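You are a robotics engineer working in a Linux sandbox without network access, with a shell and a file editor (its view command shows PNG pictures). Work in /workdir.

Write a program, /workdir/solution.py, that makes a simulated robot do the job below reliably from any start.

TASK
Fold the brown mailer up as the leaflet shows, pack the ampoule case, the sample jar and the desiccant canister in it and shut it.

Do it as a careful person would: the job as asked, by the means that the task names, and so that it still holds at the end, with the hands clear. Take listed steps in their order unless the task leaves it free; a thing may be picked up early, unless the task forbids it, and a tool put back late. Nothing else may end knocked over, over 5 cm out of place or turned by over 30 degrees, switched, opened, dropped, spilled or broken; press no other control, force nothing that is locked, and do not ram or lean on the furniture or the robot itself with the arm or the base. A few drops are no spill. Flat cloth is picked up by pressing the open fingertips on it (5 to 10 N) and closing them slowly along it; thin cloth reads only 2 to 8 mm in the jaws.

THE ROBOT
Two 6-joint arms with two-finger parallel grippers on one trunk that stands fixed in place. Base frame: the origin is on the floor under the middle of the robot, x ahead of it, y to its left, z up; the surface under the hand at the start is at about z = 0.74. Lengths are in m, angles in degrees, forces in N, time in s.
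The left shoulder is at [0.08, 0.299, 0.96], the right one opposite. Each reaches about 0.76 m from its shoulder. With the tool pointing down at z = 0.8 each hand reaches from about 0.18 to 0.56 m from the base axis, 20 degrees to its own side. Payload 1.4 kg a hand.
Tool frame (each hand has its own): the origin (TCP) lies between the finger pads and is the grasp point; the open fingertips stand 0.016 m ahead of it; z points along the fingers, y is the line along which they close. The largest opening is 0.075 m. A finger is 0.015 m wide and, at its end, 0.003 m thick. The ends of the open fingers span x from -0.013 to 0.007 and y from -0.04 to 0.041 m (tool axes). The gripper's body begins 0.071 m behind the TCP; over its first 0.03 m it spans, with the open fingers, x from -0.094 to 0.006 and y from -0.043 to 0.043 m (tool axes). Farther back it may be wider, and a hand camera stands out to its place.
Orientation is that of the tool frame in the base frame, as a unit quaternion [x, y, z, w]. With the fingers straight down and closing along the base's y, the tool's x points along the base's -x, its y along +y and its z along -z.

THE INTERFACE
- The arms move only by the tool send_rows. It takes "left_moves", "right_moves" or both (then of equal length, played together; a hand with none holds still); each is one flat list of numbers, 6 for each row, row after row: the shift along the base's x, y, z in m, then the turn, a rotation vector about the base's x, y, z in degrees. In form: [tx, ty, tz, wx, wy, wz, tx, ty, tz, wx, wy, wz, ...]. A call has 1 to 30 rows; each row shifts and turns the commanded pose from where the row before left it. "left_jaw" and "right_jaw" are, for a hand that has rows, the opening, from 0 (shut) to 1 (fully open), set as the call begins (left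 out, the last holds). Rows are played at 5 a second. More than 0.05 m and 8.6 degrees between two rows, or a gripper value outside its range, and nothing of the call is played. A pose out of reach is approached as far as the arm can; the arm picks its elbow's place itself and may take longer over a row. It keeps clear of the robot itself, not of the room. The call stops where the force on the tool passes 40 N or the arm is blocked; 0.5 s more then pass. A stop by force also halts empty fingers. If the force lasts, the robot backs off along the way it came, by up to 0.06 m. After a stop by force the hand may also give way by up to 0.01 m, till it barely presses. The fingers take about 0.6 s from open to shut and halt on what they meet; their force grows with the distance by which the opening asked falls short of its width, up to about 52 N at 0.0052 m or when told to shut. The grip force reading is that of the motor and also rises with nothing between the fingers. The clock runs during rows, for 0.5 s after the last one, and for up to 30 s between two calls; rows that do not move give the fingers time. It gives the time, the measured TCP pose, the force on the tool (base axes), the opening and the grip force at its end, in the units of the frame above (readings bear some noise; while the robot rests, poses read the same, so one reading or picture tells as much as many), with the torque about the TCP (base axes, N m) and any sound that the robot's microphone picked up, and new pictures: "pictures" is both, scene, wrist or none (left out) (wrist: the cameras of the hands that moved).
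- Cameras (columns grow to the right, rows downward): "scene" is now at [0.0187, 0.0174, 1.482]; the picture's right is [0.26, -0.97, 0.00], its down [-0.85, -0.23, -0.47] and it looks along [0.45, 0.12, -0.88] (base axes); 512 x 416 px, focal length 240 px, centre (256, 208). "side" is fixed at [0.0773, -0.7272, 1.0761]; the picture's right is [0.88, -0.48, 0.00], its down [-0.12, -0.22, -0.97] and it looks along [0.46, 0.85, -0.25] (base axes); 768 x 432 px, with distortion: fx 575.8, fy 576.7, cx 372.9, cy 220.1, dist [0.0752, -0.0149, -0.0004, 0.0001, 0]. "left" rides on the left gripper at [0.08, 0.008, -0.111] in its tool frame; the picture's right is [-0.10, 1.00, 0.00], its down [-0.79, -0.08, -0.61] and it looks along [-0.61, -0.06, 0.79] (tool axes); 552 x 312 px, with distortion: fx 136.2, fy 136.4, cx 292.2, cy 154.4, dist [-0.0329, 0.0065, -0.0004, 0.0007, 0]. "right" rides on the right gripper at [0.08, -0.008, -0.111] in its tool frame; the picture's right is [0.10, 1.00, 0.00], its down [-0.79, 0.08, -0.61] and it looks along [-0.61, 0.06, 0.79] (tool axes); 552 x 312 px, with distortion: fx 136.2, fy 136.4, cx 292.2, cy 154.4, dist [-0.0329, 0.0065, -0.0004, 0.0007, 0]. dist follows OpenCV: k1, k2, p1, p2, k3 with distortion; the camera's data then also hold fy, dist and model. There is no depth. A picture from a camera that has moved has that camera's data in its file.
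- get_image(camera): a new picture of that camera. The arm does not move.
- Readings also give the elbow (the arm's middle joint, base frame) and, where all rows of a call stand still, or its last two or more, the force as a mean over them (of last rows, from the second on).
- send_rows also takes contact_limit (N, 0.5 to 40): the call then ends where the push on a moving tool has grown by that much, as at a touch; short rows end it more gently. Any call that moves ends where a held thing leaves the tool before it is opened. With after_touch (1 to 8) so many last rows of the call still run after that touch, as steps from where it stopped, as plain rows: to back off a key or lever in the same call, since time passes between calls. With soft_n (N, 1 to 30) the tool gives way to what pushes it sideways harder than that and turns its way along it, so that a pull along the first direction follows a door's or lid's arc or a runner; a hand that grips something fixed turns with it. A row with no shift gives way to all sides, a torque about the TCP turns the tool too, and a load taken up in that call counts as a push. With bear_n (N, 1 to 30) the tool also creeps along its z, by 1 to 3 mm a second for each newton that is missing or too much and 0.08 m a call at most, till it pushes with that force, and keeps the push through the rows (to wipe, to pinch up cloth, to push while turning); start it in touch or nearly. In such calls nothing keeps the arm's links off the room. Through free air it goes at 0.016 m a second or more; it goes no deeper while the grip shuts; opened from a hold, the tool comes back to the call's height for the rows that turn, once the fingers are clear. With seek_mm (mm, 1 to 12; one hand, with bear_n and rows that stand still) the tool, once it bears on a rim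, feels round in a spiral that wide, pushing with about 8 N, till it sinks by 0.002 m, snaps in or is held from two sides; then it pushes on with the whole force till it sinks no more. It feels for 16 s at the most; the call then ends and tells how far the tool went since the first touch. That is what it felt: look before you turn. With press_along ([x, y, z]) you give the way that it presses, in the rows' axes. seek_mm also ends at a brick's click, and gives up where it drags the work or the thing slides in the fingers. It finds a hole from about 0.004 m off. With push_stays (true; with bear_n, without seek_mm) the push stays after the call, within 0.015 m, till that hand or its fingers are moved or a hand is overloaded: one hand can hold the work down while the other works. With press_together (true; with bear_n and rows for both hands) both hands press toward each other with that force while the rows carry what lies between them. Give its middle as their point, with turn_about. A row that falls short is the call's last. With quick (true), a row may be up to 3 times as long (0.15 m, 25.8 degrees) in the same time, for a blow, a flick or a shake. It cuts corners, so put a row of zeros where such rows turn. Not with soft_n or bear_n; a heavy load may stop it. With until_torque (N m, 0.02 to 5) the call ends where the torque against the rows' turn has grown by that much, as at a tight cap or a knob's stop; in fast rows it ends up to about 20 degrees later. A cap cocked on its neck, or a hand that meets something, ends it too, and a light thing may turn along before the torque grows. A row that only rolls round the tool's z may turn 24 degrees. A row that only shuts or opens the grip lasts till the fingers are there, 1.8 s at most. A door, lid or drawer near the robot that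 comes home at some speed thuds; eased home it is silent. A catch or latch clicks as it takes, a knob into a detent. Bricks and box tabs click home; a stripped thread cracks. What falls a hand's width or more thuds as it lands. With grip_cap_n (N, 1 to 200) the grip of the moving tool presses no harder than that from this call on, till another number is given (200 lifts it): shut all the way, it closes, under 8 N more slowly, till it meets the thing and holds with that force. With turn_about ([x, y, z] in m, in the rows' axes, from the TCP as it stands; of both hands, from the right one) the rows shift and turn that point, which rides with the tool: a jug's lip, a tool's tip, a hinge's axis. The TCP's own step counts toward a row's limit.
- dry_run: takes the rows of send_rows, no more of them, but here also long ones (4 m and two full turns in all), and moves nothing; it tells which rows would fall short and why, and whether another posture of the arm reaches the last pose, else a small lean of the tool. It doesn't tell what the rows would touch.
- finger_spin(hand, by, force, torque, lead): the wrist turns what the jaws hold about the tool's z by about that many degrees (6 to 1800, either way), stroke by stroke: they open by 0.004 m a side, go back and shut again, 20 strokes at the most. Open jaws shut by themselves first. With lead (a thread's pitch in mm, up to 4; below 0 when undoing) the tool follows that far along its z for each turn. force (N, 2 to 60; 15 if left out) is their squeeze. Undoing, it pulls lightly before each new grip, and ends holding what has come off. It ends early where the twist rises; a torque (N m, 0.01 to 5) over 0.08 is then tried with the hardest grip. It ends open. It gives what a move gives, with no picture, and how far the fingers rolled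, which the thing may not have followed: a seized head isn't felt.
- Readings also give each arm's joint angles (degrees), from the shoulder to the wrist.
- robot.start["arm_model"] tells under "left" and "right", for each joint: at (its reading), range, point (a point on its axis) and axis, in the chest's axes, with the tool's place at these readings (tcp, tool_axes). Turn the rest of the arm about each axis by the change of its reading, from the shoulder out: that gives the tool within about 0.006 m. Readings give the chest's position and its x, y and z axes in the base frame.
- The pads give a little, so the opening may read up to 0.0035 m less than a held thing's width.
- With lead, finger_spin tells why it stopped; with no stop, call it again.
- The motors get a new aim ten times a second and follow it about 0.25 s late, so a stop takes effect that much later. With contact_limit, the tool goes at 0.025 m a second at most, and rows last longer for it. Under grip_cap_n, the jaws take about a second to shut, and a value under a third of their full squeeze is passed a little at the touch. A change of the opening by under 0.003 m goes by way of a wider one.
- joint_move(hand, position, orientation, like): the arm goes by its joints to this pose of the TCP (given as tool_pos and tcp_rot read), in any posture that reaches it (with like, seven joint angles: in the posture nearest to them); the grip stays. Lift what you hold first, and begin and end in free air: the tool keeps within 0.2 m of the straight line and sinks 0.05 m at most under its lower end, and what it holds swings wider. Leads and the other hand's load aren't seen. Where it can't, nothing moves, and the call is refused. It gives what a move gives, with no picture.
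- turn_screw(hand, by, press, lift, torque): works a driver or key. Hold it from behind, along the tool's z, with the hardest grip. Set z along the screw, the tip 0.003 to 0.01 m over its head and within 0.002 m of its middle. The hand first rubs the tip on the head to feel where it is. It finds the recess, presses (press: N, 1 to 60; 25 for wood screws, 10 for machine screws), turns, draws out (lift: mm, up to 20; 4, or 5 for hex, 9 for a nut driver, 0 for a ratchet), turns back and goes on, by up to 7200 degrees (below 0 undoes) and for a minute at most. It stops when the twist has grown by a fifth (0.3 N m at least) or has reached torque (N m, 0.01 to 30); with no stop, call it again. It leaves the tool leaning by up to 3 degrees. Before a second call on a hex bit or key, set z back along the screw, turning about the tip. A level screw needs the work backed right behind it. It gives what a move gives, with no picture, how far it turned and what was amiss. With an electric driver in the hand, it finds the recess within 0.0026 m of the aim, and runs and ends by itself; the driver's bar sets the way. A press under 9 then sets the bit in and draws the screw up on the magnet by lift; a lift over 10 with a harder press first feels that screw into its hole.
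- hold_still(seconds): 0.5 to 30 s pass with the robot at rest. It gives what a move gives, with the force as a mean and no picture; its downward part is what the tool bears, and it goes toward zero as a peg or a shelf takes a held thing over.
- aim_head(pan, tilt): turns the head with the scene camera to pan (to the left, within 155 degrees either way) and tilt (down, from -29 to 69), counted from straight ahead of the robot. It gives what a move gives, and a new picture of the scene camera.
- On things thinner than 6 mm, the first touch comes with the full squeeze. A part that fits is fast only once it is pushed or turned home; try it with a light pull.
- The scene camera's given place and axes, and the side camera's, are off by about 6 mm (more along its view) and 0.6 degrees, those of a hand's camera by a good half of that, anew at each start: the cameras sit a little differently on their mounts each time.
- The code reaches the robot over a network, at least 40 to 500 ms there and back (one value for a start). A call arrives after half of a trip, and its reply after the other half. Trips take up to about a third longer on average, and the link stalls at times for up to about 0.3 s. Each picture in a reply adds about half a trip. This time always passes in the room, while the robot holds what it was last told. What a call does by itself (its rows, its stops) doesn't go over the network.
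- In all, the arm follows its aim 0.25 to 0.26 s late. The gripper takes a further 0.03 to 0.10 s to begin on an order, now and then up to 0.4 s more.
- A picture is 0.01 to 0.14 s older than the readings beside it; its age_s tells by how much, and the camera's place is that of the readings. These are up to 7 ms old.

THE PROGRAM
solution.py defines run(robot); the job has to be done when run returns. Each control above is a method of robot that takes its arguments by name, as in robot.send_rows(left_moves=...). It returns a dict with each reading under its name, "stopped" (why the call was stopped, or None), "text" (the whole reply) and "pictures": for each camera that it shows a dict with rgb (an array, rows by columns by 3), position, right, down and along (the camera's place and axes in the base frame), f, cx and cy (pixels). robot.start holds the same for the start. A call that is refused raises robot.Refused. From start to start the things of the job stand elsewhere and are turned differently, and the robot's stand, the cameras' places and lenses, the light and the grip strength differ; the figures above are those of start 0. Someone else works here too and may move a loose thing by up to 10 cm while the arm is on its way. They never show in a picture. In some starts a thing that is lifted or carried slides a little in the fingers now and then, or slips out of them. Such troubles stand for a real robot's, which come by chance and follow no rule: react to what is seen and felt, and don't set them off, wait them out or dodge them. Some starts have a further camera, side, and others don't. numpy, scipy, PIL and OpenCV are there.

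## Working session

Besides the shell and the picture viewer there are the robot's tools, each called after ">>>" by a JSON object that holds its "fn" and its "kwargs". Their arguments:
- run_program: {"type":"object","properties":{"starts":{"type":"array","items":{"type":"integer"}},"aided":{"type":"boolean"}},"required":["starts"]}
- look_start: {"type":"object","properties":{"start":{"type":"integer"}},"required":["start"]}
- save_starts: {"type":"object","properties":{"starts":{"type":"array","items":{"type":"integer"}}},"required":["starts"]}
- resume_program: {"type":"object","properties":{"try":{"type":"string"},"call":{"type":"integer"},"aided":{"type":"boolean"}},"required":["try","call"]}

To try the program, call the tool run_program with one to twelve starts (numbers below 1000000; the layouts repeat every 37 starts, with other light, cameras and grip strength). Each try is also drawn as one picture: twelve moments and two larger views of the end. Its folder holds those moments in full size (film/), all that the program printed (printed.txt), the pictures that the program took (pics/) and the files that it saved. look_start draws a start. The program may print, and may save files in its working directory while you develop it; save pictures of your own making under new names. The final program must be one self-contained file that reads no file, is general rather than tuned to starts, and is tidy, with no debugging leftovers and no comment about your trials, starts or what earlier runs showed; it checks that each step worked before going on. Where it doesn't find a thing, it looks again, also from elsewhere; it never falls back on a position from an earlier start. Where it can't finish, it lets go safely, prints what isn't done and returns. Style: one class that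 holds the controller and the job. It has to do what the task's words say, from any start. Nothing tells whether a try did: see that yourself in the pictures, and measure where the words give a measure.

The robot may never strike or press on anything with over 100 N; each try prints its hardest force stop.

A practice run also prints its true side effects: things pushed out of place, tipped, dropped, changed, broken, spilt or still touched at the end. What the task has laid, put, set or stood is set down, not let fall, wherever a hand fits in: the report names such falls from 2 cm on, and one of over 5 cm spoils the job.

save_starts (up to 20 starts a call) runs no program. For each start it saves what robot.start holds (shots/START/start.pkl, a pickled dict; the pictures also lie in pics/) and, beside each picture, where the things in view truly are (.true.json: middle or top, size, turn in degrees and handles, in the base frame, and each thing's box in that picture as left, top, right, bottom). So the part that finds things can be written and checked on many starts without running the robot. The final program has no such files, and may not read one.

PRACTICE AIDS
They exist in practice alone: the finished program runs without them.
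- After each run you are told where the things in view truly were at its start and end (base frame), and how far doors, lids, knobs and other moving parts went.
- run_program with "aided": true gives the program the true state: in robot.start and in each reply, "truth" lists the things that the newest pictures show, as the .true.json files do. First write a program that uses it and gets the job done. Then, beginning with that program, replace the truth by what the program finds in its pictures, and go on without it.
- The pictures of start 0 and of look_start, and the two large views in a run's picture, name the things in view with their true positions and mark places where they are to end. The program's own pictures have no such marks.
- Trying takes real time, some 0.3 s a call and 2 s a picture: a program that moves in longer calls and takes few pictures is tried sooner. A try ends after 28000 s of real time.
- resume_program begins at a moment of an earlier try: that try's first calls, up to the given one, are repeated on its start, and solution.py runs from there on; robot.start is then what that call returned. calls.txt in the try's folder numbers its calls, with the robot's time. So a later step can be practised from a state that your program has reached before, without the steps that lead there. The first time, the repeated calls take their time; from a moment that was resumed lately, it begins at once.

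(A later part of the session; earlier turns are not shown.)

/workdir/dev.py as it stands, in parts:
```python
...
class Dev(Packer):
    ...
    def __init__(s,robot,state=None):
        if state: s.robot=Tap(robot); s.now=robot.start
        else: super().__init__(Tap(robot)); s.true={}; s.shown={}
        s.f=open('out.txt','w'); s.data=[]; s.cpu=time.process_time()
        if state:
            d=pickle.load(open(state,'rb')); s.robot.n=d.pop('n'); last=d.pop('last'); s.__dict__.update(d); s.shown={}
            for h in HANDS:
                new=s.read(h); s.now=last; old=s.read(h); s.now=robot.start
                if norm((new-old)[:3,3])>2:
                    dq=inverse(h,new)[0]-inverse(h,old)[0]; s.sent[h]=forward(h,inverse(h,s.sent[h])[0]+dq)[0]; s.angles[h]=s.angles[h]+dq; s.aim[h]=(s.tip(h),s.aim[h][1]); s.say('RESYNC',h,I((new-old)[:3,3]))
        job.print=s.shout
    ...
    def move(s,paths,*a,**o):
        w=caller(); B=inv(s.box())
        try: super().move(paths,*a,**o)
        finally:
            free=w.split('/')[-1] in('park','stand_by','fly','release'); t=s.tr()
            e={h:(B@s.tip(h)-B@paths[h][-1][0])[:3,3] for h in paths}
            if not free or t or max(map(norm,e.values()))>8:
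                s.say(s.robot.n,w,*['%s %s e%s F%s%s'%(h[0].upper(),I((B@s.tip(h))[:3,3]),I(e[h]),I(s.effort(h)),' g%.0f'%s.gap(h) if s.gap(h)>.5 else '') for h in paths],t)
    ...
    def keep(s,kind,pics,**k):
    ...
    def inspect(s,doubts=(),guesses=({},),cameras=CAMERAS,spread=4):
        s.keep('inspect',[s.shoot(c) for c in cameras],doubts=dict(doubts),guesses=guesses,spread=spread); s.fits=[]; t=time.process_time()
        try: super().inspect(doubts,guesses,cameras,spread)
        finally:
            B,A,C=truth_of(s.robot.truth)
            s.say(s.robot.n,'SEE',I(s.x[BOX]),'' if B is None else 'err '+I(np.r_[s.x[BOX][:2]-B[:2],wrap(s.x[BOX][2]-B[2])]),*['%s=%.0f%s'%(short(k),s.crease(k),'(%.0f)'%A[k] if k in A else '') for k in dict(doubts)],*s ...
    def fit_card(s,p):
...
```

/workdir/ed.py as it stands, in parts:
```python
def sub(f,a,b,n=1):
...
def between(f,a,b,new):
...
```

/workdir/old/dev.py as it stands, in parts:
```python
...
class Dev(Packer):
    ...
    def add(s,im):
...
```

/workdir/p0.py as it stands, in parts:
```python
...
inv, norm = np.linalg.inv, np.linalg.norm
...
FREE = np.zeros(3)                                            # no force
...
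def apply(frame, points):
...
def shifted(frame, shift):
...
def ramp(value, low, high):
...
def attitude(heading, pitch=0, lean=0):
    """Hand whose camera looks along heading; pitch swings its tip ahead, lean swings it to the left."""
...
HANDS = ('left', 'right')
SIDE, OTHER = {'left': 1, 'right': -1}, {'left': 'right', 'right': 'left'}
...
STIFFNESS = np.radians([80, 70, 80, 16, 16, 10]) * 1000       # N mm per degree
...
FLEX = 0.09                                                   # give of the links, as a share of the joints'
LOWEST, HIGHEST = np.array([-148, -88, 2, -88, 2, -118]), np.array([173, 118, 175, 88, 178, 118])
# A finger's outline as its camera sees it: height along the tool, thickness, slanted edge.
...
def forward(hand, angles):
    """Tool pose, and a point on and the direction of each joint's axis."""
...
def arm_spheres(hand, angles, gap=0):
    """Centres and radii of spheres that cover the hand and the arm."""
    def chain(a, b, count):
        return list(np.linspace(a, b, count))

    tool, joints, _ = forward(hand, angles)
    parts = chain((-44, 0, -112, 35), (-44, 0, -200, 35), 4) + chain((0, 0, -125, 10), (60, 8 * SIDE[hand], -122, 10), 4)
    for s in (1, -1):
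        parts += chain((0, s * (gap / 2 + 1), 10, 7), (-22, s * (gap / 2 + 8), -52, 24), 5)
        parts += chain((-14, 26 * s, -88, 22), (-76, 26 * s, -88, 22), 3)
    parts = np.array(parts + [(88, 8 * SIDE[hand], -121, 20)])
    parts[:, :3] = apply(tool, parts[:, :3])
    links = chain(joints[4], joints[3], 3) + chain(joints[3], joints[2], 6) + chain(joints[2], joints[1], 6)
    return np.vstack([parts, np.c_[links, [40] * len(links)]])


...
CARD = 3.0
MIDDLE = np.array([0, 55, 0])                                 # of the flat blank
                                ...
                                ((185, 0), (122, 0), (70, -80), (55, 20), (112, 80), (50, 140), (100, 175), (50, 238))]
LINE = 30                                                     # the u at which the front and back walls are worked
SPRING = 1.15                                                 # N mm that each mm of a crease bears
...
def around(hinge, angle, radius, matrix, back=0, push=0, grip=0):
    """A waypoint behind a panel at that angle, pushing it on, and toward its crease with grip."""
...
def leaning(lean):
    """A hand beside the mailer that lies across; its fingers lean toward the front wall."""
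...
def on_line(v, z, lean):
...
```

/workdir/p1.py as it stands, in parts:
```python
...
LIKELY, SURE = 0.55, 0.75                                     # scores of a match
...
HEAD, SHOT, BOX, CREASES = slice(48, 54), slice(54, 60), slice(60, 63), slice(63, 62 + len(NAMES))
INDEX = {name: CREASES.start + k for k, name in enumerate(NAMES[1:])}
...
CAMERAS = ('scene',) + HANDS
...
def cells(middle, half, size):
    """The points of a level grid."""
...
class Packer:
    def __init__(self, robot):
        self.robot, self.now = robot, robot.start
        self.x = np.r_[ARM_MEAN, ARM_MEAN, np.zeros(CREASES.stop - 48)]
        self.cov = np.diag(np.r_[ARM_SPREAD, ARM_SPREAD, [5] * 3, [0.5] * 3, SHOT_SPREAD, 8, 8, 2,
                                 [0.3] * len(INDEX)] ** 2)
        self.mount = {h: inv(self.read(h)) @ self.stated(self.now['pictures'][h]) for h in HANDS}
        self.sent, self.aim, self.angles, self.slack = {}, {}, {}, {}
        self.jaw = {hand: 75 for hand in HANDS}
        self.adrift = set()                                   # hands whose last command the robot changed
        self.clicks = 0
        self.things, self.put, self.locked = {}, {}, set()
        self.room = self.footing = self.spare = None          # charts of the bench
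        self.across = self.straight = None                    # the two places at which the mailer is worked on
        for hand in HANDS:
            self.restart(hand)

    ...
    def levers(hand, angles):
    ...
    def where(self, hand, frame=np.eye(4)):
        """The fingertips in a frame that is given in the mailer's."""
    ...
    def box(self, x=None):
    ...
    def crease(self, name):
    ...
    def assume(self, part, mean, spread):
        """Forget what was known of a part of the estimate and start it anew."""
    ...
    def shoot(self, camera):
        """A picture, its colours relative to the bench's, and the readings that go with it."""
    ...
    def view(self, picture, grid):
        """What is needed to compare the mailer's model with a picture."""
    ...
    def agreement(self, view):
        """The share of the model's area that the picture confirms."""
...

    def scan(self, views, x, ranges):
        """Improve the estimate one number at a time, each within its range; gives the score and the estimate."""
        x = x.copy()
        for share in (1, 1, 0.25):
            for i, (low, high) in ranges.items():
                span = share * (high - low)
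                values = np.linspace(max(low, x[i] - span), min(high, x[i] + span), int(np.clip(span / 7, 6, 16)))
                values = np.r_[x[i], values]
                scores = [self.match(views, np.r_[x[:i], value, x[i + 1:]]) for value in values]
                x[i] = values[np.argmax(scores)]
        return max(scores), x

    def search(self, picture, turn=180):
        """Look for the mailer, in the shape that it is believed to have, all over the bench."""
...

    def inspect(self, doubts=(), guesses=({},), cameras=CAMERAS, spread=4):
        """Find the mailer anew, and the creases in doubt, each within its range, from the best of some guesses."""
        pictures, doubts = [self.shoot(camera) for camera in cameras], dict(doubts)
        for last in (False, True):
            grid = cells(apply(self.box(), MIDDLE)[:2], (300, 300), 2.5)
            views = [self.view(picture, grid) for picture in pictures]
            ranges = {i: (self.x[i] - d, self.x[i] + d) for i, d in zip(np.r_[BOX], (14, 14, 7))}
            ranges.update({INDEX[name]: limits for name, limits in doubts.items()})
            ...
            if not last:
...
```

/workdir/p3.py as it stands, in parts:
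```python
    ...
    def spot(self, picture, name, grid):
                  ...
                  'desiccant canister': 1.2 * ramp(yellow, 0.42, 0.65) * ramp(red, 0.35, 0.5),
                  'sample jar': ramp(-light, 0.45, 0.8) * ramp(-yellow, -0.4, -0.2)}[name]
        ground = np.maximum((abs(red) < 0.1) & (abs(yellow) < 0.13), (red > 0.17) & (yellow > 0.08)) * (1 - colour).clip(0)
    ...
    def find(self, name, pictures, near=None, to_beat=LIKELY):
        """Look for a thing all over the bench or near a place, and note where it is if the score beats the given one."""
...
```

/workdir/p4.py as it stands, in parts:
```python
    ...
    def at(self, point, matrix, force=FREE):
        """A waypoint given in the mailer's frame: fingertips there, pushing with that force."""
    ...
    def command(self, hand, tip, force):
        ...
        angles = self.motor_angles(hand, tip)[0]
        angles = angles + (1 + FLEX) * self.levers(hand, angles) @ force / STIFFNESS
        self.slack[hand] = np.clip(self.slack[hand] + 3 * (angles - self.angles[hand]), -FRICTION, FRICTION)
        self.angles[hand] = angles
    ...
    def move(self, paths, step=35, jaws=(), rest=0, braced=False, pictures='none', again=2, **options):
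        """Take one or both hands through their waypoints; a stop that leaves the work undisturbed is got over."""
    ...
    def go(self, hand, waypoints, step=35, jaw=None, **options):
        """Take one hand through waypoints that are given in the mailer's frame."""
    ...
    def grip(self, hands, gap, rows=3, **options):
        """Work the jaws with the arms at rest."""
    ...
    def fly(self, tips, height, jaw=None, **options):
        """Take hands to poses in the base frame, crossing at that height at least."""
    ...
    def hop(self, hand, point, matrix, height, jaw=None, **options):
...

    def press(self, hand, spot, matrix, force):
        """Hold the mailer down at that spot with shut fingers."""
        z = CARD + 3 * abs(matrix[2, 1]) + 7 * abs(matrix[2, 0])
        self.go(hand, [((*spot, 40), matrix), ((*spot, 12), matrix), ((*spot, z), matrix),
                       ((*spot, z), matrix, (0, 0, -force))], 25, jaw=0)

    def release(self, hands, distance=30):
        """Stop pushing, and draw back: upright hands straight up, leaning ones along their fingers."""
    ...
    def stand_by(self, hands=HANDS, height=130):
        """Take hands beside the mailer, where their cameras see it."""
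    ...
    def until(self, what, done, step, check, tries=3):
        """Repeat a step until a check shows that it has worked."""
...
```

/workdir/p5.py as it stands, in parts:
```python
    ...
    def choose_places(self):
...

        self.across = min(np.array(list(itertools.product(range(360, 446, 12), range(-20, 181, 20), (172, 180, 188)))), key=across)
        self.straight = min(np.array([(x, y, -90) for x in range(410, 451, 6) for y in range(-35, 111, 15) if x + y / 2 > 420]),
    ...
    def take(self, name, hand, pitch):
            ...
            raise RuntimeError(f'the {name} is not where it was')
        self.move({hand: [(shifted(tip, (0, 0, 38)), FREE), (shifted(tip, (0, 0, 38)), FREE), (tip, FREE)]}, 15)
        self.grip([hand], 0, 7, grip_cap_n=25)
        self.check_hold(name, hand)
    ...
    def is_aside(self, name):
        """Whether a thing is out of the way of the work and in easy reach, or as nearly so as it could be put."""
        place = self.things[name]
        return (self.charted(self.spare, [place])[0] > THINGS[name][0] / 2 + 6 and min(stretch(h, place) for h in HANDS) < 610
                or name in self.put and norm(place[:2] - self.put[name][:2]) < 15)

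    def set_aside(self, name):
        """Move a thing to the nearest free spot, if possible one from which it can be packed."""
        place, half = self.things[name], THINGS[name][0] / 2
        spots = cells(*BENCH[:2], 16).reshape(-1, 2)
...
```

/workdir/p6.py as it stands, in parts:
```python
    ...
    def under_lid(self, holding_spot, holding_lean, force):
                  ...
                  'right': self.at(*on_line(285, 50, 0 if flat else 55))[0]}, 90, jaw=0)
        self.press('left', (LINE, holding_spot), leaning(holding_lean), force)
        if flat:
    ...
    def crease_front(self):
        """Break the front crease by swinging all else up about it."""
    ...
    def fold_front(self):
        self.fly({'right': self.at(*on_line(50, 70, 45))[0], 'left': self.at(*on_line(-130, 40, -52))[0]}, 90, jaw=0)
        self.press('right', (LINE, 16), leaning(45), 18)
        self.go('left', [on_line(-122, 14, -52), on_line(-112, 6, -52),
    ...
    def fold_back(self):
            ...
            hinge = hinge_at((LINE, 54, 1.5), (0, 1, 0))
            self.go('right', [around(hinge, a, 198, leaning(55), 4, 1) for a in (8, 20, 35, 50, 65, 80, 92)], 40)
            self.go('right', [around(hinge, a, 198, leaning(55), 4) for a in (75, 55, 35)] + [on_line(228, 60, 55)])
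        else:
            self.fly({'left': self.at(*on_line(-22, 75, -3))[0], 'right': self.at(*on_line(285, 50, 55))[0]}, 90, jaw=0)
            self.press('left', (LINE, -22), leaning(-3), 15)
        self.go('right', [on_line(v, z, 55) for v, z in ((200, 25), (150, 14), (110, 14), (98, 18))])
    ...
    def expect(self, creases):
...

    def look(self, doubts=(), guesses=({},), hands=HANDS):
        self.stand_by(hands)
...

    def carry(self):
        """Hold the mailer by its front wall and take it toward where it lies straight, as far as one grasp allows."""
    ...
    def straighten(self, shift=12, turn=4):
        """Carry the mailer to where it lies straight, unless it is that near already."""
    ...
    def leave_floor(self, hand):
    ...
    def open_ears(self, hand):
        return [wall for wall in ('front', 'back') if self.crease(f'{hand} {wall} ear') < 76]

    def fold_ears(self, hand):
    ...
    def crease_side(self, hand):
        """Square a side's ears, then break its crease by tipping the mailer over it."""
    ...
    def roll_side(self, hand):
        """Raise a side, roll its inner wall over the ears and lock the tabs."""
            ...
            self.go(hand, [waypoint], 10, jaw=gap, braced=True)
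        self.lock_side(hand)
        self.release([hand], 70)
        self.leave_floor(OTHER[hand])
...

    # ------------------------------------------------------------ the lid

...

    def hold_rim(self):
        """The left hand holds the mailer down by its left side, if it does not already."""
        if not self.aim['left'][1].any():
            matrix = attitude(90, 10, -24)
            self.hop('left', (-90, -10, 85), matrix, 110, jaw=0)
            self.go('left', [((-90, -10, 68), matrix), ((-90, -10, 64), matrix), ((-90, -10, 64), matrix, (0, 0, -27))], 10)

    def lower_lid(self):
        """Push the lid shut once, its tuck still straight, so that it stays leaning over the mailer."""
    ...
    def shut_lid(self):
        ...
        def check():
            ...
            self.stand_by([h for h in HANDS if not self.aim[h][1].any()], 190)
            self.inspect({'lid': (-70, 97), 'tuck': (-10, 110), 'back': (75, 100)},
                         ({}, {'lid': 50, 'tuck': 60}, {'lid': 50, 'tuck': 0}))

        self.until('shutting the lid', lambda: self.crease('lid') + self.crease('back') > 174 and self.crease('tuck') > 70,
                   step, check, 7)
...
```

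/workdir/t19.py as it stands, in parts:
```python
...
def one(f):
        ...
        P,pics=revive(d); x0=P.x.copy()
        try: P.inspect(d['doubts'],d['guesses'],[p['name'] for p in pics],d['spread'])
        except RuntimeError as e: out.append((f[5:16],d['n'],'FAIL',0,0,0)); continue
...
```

```bash
cd /workdir && cat > e2.py <<'E'
from ed import *
# wrist motor
sub('p0.py',"    tool, joints, _ = forward(hand, angles)\n","    tool, joints, axes = forward(hand, angles)\n")
sub('p0.py',"""    links = chain(joints[4], joints[3], 3) + chain(joints[3], joints[2], 6) + chain(joints[2], joints[1], 6)
""","""    links = ([joints[4] + 52 * SIDE[hand] * axes[4]] + chain(joints[4], joints[3], 3) + chain(joints[3], joints[2], 6)
             + chain(joints[2], joints[1], 6))
""")
# capped command offset
sub('p4.py',"""        angles = angles + (1 + FLEX) * self.levers(hand, angles) @ force / STIFFNESS
""","""        levers = self.levers(hand, angles)
        give = (1 + FLEX) * levers @ force / STIFFNESS
        angles = angles + give / max(norm(np.radians(give) @ levers) / MOST_GIVE, 1)
""")
sub('p0.py',"LOWEST, HIGHEST =","MOST_GIVE = 140                                               # a hand that trails by more counts as blocked\nLOWEST, HIGHEST =")
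# press at any height
between('p4.py',"    def press(","    def release(",'''    def press(self, hand, spot, matrix, force):
        """Come down on a spot with shut fingers, and keep pushing."""
        point = np.add(spot, (0, 0, 3 * abs(matrix[2, 1]) + 7 * abs(matrix[2, 0])))
        self.go(hand, [(point + (0, 0, z), matrix) for z in (25, 7, 0)] + [(point, matrix, (0, 0, -force))], 25, jaw=0)

''')
sub('p6.py',"self.press('left', (LINE, holding_spot), leaning(holding_lean), force)","self.press('left', (LINE, holding_spot, CARD), leaning(holding_lean), force)")
sub('p6.py',"self.press('right', (LINE, 16), leaning(45), 18)","self.press('right', (LINE, 16, CARD), leaning(45), 18)")
sub('p6.py',"self.press('left', (LINE, -22), leaning(-3), 15)","self.press('left', (LINE, -22, CARD), leaning(-3), 15)")
between('p6.py',"    def hold_rim(","    def lower_lid(",'''    def hold_rim(self):
        """The left hand holds the mailer down by its left side, if it does not already."""
        if not self.aim['left'][1].any():
            matrix = attitude(90, 10, -24)
            self.hop('left', (-90, -10, 90), matrix, 110, jaw=0)
            self.press('left', (-90, -10, 61.5), matrix, 27)

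''')
# back wall
between('p6.py',"            self.go('right', [around(hinge, a, 198, leaning(55), 4, 1)","        else:\n            self.fly({'left': self.at(*on_line(-22",'''            arc = ((8, 198), (20, 195), (35, 188), (50, 180), (65, 173), (80, 169), (90, 167))
            self.go('right', [around(hinge, a, r, leaning(55), 4, 1) for a, r in arc], 40)
            self.go('right', [around(hinge, a, r, leaning(55), 4) for a, r in arc[:1:-1]] + [on_line(228, 60, 55)])
''')
# jar colour
sub('p3.py',"'sample jar': ramp(-light, 0.45, 0.8) * ramp(-yellow, -0.4, -0.2)}","'sample jar': ramp(-light, 0.45, 0.8) * (1 - ramp(red, 0.2, 0.27) * ramp(yellow, 0.03, 0.1))}")
# guesses with ranges
between('p1.py',"    def inspect(",None,'''    def inspect(self, *guesses, cameras=CAMERAS, spread=4):
        """Find the mailer anew, in the best of some guesses at its shape; each gives the ranges of some creases."""
        pictures = [self.shoot(camera) for camera in cameras]
        for last in (False, True):
            grid = cells(apply(self.box(), MIDDLE)[:2], (300, 300), 2.5)
            views = [self.view(picture, grid) for picture in pictures]
            near = {i: (self.x[i] - d, self.x[i] + d) for i, d in zip(np.r_[BOX], (14, 14, 7))}
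            found = [self.scan(views, {**near, **{INDEX[name]: guess[name] for name in guess}}) for guess in guesses or [{}]]
            self.x = max(found, key=lambda option: option[0])[1]
            at_limit = any(min(self.x[i] - low, high - self.x[i]) < 0.5 for i, (low, high) in near.items())
            if self.agreement(views[0]) > 0.85 and (last or not at_limit):
                self.assume(BOX, self.x[BOX], (spread, spread, 1.5))
                for name in set().union(*guesses):
                    self.assume(name, self.crease(name), 3)
                if sum(map(self.fit_card, pictures)):
                    return
            if not last:
                self.search(pictures[0])
        raise RuntimeError('the mailer is not seen as expected')

''')
sub('p1.py',"""    def scan(self, views, x, ranges):""","""    def scan(self, views, ranges):""")
sub('p1.py',"""        x = x.copy()
        for share in (1, 1, 0.25):""","""        x = self.x.copy()
        for i, (low, high) in ranges.items():
            x[i] = x[i] if low - 3 < x[i] < high + 3 else (low + high) / 2
        for share in (1, 1, 0.25):""")
between('p6.py',"    def look(self","    def carry(",'''    def look(self, *guesses):
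        self.stand_by()
        self.inspect(*guesses)

    def raise_walls(self):
        def look_at(wall, flat, others):
            ears = [f'{hand} {wall} ear' for hand in HANDS]
            self.look({wall: (45, 105), **dict.fromkeys(ears, (-60, 5)), **others},
                      {wall: (0, 45), **dict.fromkeys(ears, (-5, 5)), **others, **flat})

        self.until('the front wall', lambda: self.crease('front') > 82,
                   lambda: self.fold_front() if self.crease('front') > 9 else self.crease_front(),
                   lambda: look_at('front', {}, {'lid': (-5, 45), 'back': (-5, 20)}), 6)
        self.until('the back wall', lambda: self.crease('back') > 82, self.fold_back,
                   lambda: look_at('back', {'lid': (-5, 45)}, {'lid': (-70, 45), 'tuck': (-15, 20), 'front': (70, 100)}))

''')
between('p6.py',"        self.lock_side(hand)\n","    # ------------------------------------------------------------ the lid",'''        self.squeeze_side(hand)
        self.release([hand], 70)
        self.leave_floor(OTHER[hand])

    def squeeze_side(self, hand):
        """Squeeze the double wall and draw it down, so that its tabs find their slots."""
        s = -SIDE[hand]

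        def astride(gap, z, outward=0, down=0):
            return (s * (94.8 - gap / 2), 0, z), attitude(90, 12), (s * outward, 0, -down)

        self.go(hand, [astride(36, 13, -2, 2), astride(26, 10, 0, 2)], 8, jaw=36, braced=True)
        self.grip([hand], 0, 8, grip_cap_n=26)
        self.go(hand, [astride(10, 10), astride(10, 10), astride(10, 4, 5, 8), astride(10, 4, 5, 18)], 8, rest=3, grip_cap_n=9)
        self.go(hand, [astride(10, self.where(hand)[2])], 8)
        self.grip([hand], 30, grip_cap_n=200)
        self.expect({hand + ' outer': 90, hand + ' rim': 86, hand + ' inner': 94})
        self.expect({f'{hand} {wall} ear': 90 for wall in WALLS})

    def lock_side(self, hand):
        """Roll a side over unless it stays so already, and press on its rim; both tabs have to be heard to click."""
        s, clicks = -SIDE[hand], self.clicks
        if not (self.locked or self.walls_upright()):
            return self.crease_side(OTHER[hand])
        if self.crease(hand + ' outer') < 80 or hand in self.pressed:
            self.roll_side(hand)
        matrix = attitude(90 + 45 * s, 12)
        self.hop(hand, (90 * s, 0, 88), matrix, 88, jaw=0)
        self.press(hand, (90 * s, 0, 61.5), matrix, 22)
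        self.release([hand])
        self.pressed.add(hand)
        if self.clicks - clicks >= 2:
            self.locked.add(hand)

    def walls_upright(self):
        return min(map(self.crease, WALLS)) > 84

    def look_at_side(self, hand):
        outer, rim, inner = (f'{hand} {part}' for part in ('outer', 'rim', 'inner'))
        walls = {} if self.locked else dict.fromkeys(WALLS, (60, 91))
        self.look({outer: (85, 90), rim: (84, 88), inner: (92, 96), **walls},
                  {outer: (25, 80), rim: (40, 60), inner: (20, 90), **walls},
                  {outer: (15, 60), rim: (0, 30), inner: (0, 10), **walls})
        if self.crease(outer) < 80:
            self.locked.discard(hand)

    def close_sides(self):
        def look_at_ears(hand):
            self.look({**{f'{hand} {wall} ear': (-60, 100) for wall in WALLS}, **dict.fromkeys(WALLS, (55, 93)), 'lid': (-70, -20)})

        for hand in HANDS[::-1]:
            self.until(f'the {hand} ears', lambda: not self.open_ears(hand), lambda: self.fold_ears(hand),
                       lambda: look_at_ears(hand))
        for hand in HANDS[::-1]:
            self.straighten(20, 8)
            self.until(f'the {hand} side', lambda: self.crease(hand + ' outer') > 14, lambda: self.crease_side(hand),
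                       lambda: self.look({hand + ' outer': (0, 40), **dict.fromkeys(WALLS, (55, 91))}))
        for hand in HANDS[::-1]:
            self.straighten(20, 8)
            self.until(f'locking the {hand} side', lambda: hand in self.locked, lambda: self.lock_side(hand),
                       lambda: self.look_at_side(hand), 4)

''')
sub('p6.py',"for wall in ('front', 'back') if","for wall in WALLS if")
sub('p0.py',"LINE = 30 ","WALLS = ('front', 'back')\nLINE = 30 ")
sub('p1.py',"self.things, self.put, self.locked = {}, {}, set()","self.things, self.put, self.pressed, self.locked = {}, {}, set(), set()")
sub('p6.py',"""            self.inspect({'lid': (-70, 97), 'tuck': (-10, 110), 'back': (75, 100)},
                         ({}, {'lid': 50, 'tuck': 60}, {'lid': 50, 'tuck': 0}))
""","""            self.inspect({'lid': (-70, 80), 'tuck': (-10, 30)}, {'lid': (-10, 80), 'tuck': (30, 100)},
                         {'lid': (80, 96), 'tuck': (80, 92)})
""")
sub('p6.py',"lambda: self.crease('lid') + self.crease('back') > 174 and self.crease('tuck') > 70","lambda: self.crease('lid') > 86")
# second look before the descent
between('p5.py',"        self.move({hand: [(shifted(tip, (0, 0, 38)), FREE), (shifted","        self.grip([hand], 0, 7",'''        place = self.things[name]
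        self.move({hand: [(shifted(tip, (0, 0, 38)), FREE)]}, 15, rest=1, pictures='wrist')
        self.find(name, [self.shoot(hand)], place, SURE)
        if norm(self.things[name][:2] - place[:2]) > 12:
            raise RuntimeError(f'the {name} has moved')
        self.move({hand: [(tip, FREE)]}, 15)
''')
sub('p5.py',"range(-20, 181, 20), (172, 180, 188))","range(-40, 181, 20), range(156, 189, 8))")
between('dev.py',"    def inspect(","        finally:\n            B,A,C","""    def inspect(s,*guesses,cameras=CAMERAS,spread=4):
        doubts=list(dict.fromkeys(k for g in guesses for k in g))
        s.keep('inspect',[s.shoot(c) for c in cameras],doubts=doubts,guesses=guesses,spread=spread); s.fits=[]; t=time.process_time()
        try: super().inspect(*guesses,cameras=cameras,spread=spread)
""")
sub('dev.py',"for k in dict(doubts)]","for k in doubts]")
sub('dev.py',"s.__dict__.update(d); s.shown={}","s.pressed=set(); s.__dict__.update(d); s.shown={}")
sub('t19.py',"P.inspect(d['doubts'],d['guesses'],[p['name'] for p in pics],d['spread'])","P.inspect(*d['guesses'],cameras=[p['name'] for p in pics],spread=d['spread'])")
E
python3 e2.py && sh mk.sh && grep -n "\[:-12\]\|\[:-6\]" p?.py | cut -c1-100; cat mock.py
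```

```text
p4.py:112:        spheres = arm_spheres(hand, angles, 40)[:-6]
p5.py:75:            arms = np.vstack([self.spheres(hand, frames[0] @ pose(*on_line(v, 30, lean)))[:
p5.py:164:                spheres = self.spheres(hand, tip, width + 28)[:-12]
import sys,pickle,numpy as np,kin,job
from job import *
from geo import start
np.set_printoptions(precision=1,suppress=True,linewidth=200)
def short(n): w=n.split(); return n if len(w)==1 else w[0][0].upper()+(''.join(a[0] for a in w[1:]) if len(w)>2 else w[1][:3])
def clear(S,frames):
    o={}
    for k,(n,v) in enumerate(PANELS.items()):
        Q=apply(inv(frames[k]),S[:,:3]); P=np.array(v[3],float); E=np.roll(P,-1,0)-P
        d=Q[:,None,:2]-P; t=np.clip((d*E).sum(2)/(E*E).sum(1),0,1); e=norm(d-t[...,None]*E,axis=2).min(1)
        e[panel_at(Q)==k]=0
        o[short(n)]=(np.hypot(e,Q[:,2]-1.5)-1.5-S[:,3]).min()
    return o
def body(h,tip,gap):
    M=tip@inv(TIP); M[:3,3]/=1e3; return kin.body(h,M,gap/1e3)
def caller():
    f=sys._getframe(2)
    while f.f_code.co_name in('go','both','hop','fly','move','<lambda>','press','release','bend','park','stand_by','look','grip','pinch') : f=f.f_back
    return '%s:%d'%(f.f_code.co_name,f.f_lineno)
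class Rob:
    Refused=KeyError
    def __init__(s,st): s.start=st
    def __getattr__(s,n): return lambda **k:s.start
class Mock(Packer):
    t=0; card=False; verbose=True; skip=1
    def __init__(s,st=36):
        super().__init__(Rob(start(st))); s.worst={}; s.pts=[]; s.cm=dict(s.sent)
    def move(s,paths,step=35,jaws=(),rest=0,braced=False,**o):
        s.jaw.update(jaws); w={}; where=caller(); flying=sys._getframe(1).f_code.co_name=='fly'
        R={h:s.route(h,p,step) for h,p in paths.items()}; n=max(map(len,R.values())); s.t+=0.2*(n+rest)+0.8
        def lo(k,v): w[k]=min(w.get(k,1e9),v)
        for i in list(range(0,n-1,s.skip))+[n-1]:
            for h in R: s.aim[h]=R[h][min(i,len(R[h])-1)]
            B={h:body(h,s.aim[h][0],s.jaw[h]) for h in HANDS}; lo('arms',kin.dist(B['left'][0],B['right'][0])*1e3)
            for h in R:
                s.cm[h]=s.command(h,*s.aim[h])
                if braced: b=OTHER[h]; s.cm[b]=s.command(b,s.aim[b][0],s.aim[b][1]-s.aim[h][1]*(.5,.5,0))
            C={h:body(h,s.cm[h]@TIP,s.jaw[h])[0] for h in HANDS}; lo('cmd',kin.dist(C['left'],C['right'])*1e3)
            for h in R:
                S,q,m=B[h]; qc=s.angles[h]; lo(h[0]+'reach',min(m*1e3,inverse(h,forward(h,qc)[0])[1])); lo(h[0]+'lim',np.minimum(qc-LOWEST,HIGHEST-qc).min()); lo(h[0]+'plate',min(kin.plate(S),kin.plate(C[h]))*1e3)
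                S=S*1e3; far=norm(S[:,:3]-s.aim[h][0][:3,3],axis=1)>75; lo(h[0]+'table',(S[far,2]-S[far,3]-740).min()); s.pts.append(S[:-7])
                if s.card and (flying or s.card=='all'):
                    for k,v in clear(S,panel_frames(s.box(),s.x[CREASES])).items():
                        if v<6: lo(h[0]+':'+k,v)
        for k,v in w.items(): s.worst[k]=min(s.worst.get(k,(1e9,)),(v,where))
        t=' '.join('%s=%.0f'%kv for kv in w.items() if kv[1]<(30 if kv[0]=='arms' else 6 if 'lim' in kv[0] else 12))
        if t and s.verbose: print(where,t)
    def grip(s,hands,gap,rows=3,**o): s.jaw.update(dict.fromkeys(hands,gap)); s.t+=.2*rows+.8; s.clicks+=o.get('grip_cap_n')==9
    def pinch(s,hands): s.grip(hands,0)
    def gap(s,h): return 38
    def wait(s,t): s.t+=t
    def inspect(s,*a,**k): s.t+=3
    def felt(s,h,n,a): return a+12*(a==147)
    def lock_side(s,h): super().lock_side(h); s.locked.add(h)
    def effort(s,h): return s.aim[h][1]@s.box()[:3,:3]
    def tip(s,h): return s.aim[h][0] if h in s.aim else Packer.tip(s,h)
def phaseA(P,A): P.x[BOX]=A; P.park(HANDS); P.stand_by(); P.raise_walls()
def startB(P,B):
    P.x[BOX]=B; P.expect({'front':94,'back':91,'lid':-46,**{f'{h} {w} ear':-44 for h in HANDS for w in('front','back')}}); P.park(HANDS); P.stand_by(); P.worst={}
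def phaseB(P,B): P.close_sides(np.array(B,float)); P.fold_wings(); P.shut_lid()
if __name__=='__main__':
    P=Mock(); P.card=True; B=(405,70,-90)
    phaseA(P,(410,98,180)); print(P.t); P.bring(np.array(B),12,4); print(P.t); phaseB(P,B); print(P.t)
```

```bash
cd /workdir; ls; wc -l p*.py job.py dev.py exp.py; cat exp.py; cat dev.py; cat solution.py
```

```text
__pycache__
box.py
cal.pkl
col.py
core.py
dev.py
e1.py
e2.py
ears.py
ed.py
exp.py
expA.py
fit0.py
geo.py
id1.py
id2.py
id3.py
job.py
kin.py
lab.py
lg.sh
mk.sh
mock.py
mont.py
mont2.py
old
out.txt
p0.py
p1.py
p2.py
p3.py
p4.py
p5.py
p6.py
pics
plot.py
runs
s1.pkl
s2.pkl
s3.pkl
s4.pkl
shots
solution.py
st
start0
steps.py
t1.py
t10.py
t11.py
t12.py
t13.py
t14.py
t15.py
t16.py
t17.py
t18.py
t19.py
t2.py
t20.py
t3.py
t4.py
t5.py
t6.py
t7.py
t8.py
t9.py
tr.py
v
   306 p0.py
   284 p1.py
   110 p2.py
    79 p3.py
   240 p4.py
   258 p5.py
   498 p6.py
    16 plot.py
  1775 job.py
   126 dev.py
    11 exp.py
  3703 total
from dev import *
STATE=None
class Exp(Dev):
    def work(s):
        s.park(HANDS); s.x[BOX]=(442,-22,176); ims=[]
        s.hop('right',*on_line(285,60,55),120,jaw=0)
        for i,(v,z) in enumerate(((285,50),(285,15),(300,40))):
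            try: s.go('right',[on_line(v,z,55)],8,rest=2,again=0)
            except RuntimeError as e: s.say(e)
            s.say([l for l in s.now['text'].split('\n') if 'leant' in l],I(s.read('right')[:3,3]))
        for c in('side','scene','right'): cv2.imwrite('x_%s.png'%c,s.robot.get_image(camera=c)['pictures'][c]['rgb'][...,::-1])
import os,sys,pickle,time,traceback,re,numpy as np,cv2
from job import *
import job
np.set_printoptions(precision=1,suppress=True,linewidth=220)
TN={'front wall':'front','back wall':'back','lid':'lid','tuck flap':'tuck'}
for h in HANDS: TN.update({h+' front ear':h+' front ear',h+' back ear':h+' back ear',h+' lid wing':h+' wing',h+' outer wall':h+' outer',h+' wall top':h+' rim',h+' inner wall':h+' inner'})
I=lambda v:','.join('%d'%round(a) for a in v)
def short(n): w=n.split(); return n if len(w)==1 else w[0][0].upper()+(''.join(a[0] for a in w[1:]) if len(w)>2 else w[1][:3])
def truth_of(T):
    A={};B=None;C={}
    for t in T:
        if t['name']=='brown mailer': B=np.array([t['centre'][0]*1e3,t['centre'][1]*1e3,t['yaw'],t['tilt']])
        elif t['name'] in THINGS: C[t['name']]=np.r_[np.array(t['centre'])*1e3-(0,0,740),t['yaw'],t['tilt']]
        elif 'now' in t and t['name'][13:] in TN: A[TN[t['name'][13:]]]=t['now']
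    for t in T:
        w=t['name'].split()[-2:]
        if w[-1]=='ear' and w[0] not in A and B is not None:
            a=np.array(t['axis'])*np.sign(t['axis'][2]+1e-9)
            if a[2]>.03: A[w[0]]=atand(a[2],(a@rot((0,0,B[2])))[1]*(1 if w[0]=='back' else -1))
    return B,A,C
def overlay(P,pic,k=2,x=None):
    im=cv2.resize(np.ascontiguousarray(pic['rgb'][...,::-1]),None,fx=k,fy=k,interpolation=cv2.INTER_CUBIC)
    for p in P.card_edges(pic,P.x if x is None else x)[0]: cv2.circle(im,tuple(np.round((p+0.5)*k-0.5).astype(int).tolist()),1,(255,0,255),-1)
    return im
SKIP=('go','both','hop','fly','move','<lambda>','press','release','bend','park','stand_by','look','grip','pinch','send','wait','<listcomp>','<genexpr>','shoot','until')
def caller():
    f=sys._getframe(2); via=''
    while f.f_code.co_name in SKIP:
        if f.f_code.co_name in('press','release','bend','park','stand_by','fly','pinch'): via=f.f_code.co_name
        f=f.f_back
    return f.f_code.co_name+('/'+via if via else '')
class Tap:
    def __init__(s,r,n=0): s.r=r; s.start=r.start; s.log=[]; s.n=n; s.Refused=getattr(r,'Refused',Exception); s.truth=r.start.get('truth',[])
    def __getattr__(s,name):
        def f(**k):
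            r=getattr(s.r,name)(**k); s.n+=name!='dry_run'; s.log.append((s.n,name,k,{a:b for a,b in r.items() if a!='pictures'}))
            if r.get('truth'): s.truth=r['truth']
            return r
        return f
class Stop(Exception): pass
class Dev(Packer):
    only=None; stop=None
    def __init__(s,robot,state=None):
        if state: s.robot=Tap(robot); s.now=robot.start
        else: super().__init__(Tap(robot)); s.true={}; s.shown={}
        s.f=open('out.txt','w'); s.data=[]; s.cpu=time.process_time()
        if state:
            d=pickle.load(open(state,'rb')); s.robot.n=d.pop('n'); last=d.pop('last'); s.pressed=set(); s.__dict__.update(d); s.shown={}
            for h in HANDS:
                new=s.read(h); s.now=last; old=s.read(h); s.now=robot.start
                if norm((new-old)[:3,3])>2:
                    dq=inverse(h,new)[0]-inverse(h,old)[0]; s.sent[h]=forward(h,inverse(h,s.sent[h])[0]+dq)[0]; s.angles[h]=s.angles[h]+dq; s.aim[h]=(s.tip(h),s.aim[h][1]); s.say('RESYNC',h,I((new-old)[:3,3]))
        job.print=s.shout
    def shout(s,*a): s.say('!!',*a); print(*a)
    def state(s): return dict({k:v for k,v in s.__dict__.items() if k not in('robot','now','f','data','cpu')},n=s.robot.n,last={k:v for k,v in s.now.items() if k!='pictures'})
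    def save(s): pickle.dump(s.state(),open('st%d.pkl'%s.robot.n,'wb'))
    def say(s,*a): print(*a,file=s.f,flush=True)
    def tr(s):
        B,A,C=truth_of(s.robot.truth); s.true.update(A)
        A={short(k):'%.0f'%(round(v)+0) for k,v in sorted(A.items())}
        if B is not None: A['M']='%d,%d,%d/%d'%tuple(B)
        for k,v in C.items(): A[k.split()[1][:3]]='%d,%d,%d,%d/%d'%tuple(v)
        out=' '.join(k+'='+v for k,v in A.items() if s.shown.get(k,'0')!=v); s.shown.update(A); return out
    def send(s,rows,jaws,**o):
        why=super().send(rows,jaws,**o)
        if why: s.say(s.robot.n,'STOP',caller(),why[:170])
        for l in s.now['text'].split('\n'):
            if any(w in l for w in('heard','short by','meet')): s.say(s.robot.n,'  ',l[:150])
        return why
    def move(s,paths,*a,**o):
        w=caller(); B=inv(s.box())
        try: super().move(paths,*a,**o)
        finally:
            free=w.split('/')[-1] in('park','stand_by','fly','release'); t=s.tr()
            e={h:(B@s.tip(h)-B@paths[h][-1][0])[:3,3] for h in paths}
            if not free or t or max(map(norm,e.values()))>8:
                s.say(s.robot.n,w,*['%s %s e%s F%s%s'%(h[0].upper(),I((B@s.tip(h))[:3,3]),I(e[h]),I(s.effort(h)),' g%.0f'%s.gap(h) if s.gap(h)>.5 else '') for h in paths],t)
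    def grip(s,hands,gap,*a,**o):
        w=caller()
        try: super().grip(hands,gap,*a,**o)
        finally: s.say(s.robot.n,w,'grip',*['%.1f'%s.gap(h) for h in hands],s.tr())
    def keep(s,kind,pics,**k):
        B,A,C=truth_of(s.robot.truth); s.true.update(A)
        s.data.append(dict(kind=kind,n=s.robot.n,pics=[{a:b for a,b in p.items() if a not in('tone','brown','light')} for p in pics],x=s.x.copy(),cov=s.cov.copy(),mount=s.mount,B=B,true=dict(s.true),fresh=set(A),C=C,things=dict(s.things),now={a:b for a,b in s.now.items() if a!='pictures'},**k))
    def inspect(s,*guesses,cameras=CAMERAS,spread=4):
        doubts=list(dict.fromkeys(k for g in guesses for k in g))
        s.keep('inspect',[s.shoot(c) for c in cameras],doubts=doubts,guesses=guesses,spread=spread); s.fits=[]; t=time.process_time()
        try: super().inspect(*guesses,cameras=cameras,spread=spread)
        finally:
            B,A,C=truth_of(s.robot.truth)
            s.say(s.robot.n,'SEE',I(s.x[BOX]),'' if B is None else 'err '+I(np.r_[s.x[BOX][:2]-B[:2],wrap(s.x[BOX][2]-B[2])]),*['%s=%.0f%s'%(short(k),s.crease(k),'(%.0f)'%A[k] if k in A else '') for k in doubts],*s.fits,'%.1fs'%(time.process_time()-t),s.tr()); s.fits=None
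    def fit_card(s,p):
        s.last_fit=(0,0,0)
        if s.__dict__.get('fits') is None: s.keep('fit',[p])
        ok=super().fit_card(p); t=p['name'][0]+':%d/%d/%d'%s.last_fit+'!'*(not ok)
        if s.__dict__.get('fits') is None: s.say(s.robot.n,'fit',t,I(s.x[BOX]))
        else: s.fits.append(t)
        return ok
    def search(s,*a,**k): super().search(*a,**k); s.say(s.robot.n,'SEARCH',I(s.x[BOX]))
    def spot(s,*a): r=super().spot(*a); s.scores.append('%s%.2f'%(a[0]['name'][0],r[0])); return r
    def find(s,name,pictures,near=None,to_beat=LIKELY):
        s.keep('find',pictures,name=name,near=near); s.scores=[]; r=super().find(name,pictures,near,to_beat); ok=r>to_beat; C=truth_of(s.robot.truth)[2]
        s.say(s.robot.n,'find',name.split()[1],*s.scores,*([I(s.things[name])] if ok else ['NOT']),*(['err',I(np.r_[s.things[name][:2]-C[name][:2],(s.things[name][2]-C[name][3]+90)%180-90 if 'case' in name else []])] if ok and name in C else [])); return r
    def settle(s,hands):
        a=s.adrift&set(hands); super().settle(hands)
        if a: s.say(s.robot.n,'settle',*[h[0]+' '+I((s.read(h)-s.sent[h])[:3,3]) for h in a],s.now['stopped'] or '')
    def choose_places(s): super().choose_places(); s.say('PLACES',s.across,s.straight)
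    def until(s,what,done,step,check,tries=3):
        def go():
            s.save(); s.say('--',what,'call',s.robot.n,'t=%.0f cpu=%.0f'%(s.now['time'],time.process_time()-s.cpu))
            if s.stop and s.stop in what: raise Stop
            step()
        super().until(what,done,go,check,tries)
    def stages(s):
        def wrapped(i,f):
            def g(): s.save(); s.say('== stage',i,'call',s.robot.n,'t=%.0f'%s.now['time']); f()
            return g
        return [(n,wrapped(i,f)) for i,(n,f) in enumerate(super().stages()) if s.only is None or i in s.only]
    def done(s):
        s.save(); s.say('END call',s.robot.n,'t=%.0f cpu=%.0f'%(s.now['time'],time.process_time()-s.cpu),s.tr()); s.f.close()
        pickle.dump(s.robot.log,open('log.pkl','wb')); pickle.dump(s.data,open('data.pkl','wb'))
def revive(d,cls=Packer):
    """a Packer in the state of a kept record, and its pictures"""
    P=cls.__new__(cls); P.x=d['x'].copy(); P.cov=d['cov'].copy(); P.mount=d['mount']; P.things=dict(d['things']); P.now=dict(d['now'],pictures={p['name']:p for p in d['pics']})
    P.tip=lambda h:P.tool(h,inverse(h,P.read(h))[0],P.x)@TIP
    return P,[P.shoot(p['name']) for p in d['pics']]
import os,sys; os.environ['OMP_NUM_THREADS']=os.environ['OPENBLAS_NUM_THREADS']='1'; sys.path.insert(0,'/workdir')
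import traceback
import dev,exp
def run(robot):
    P=exp.Exp(robot,exp.STATE)
    try: P.work()
    except dev.Stop: pass
    except Exception: P.say(traceback.format_exc()[-900:])
    P.done()
```

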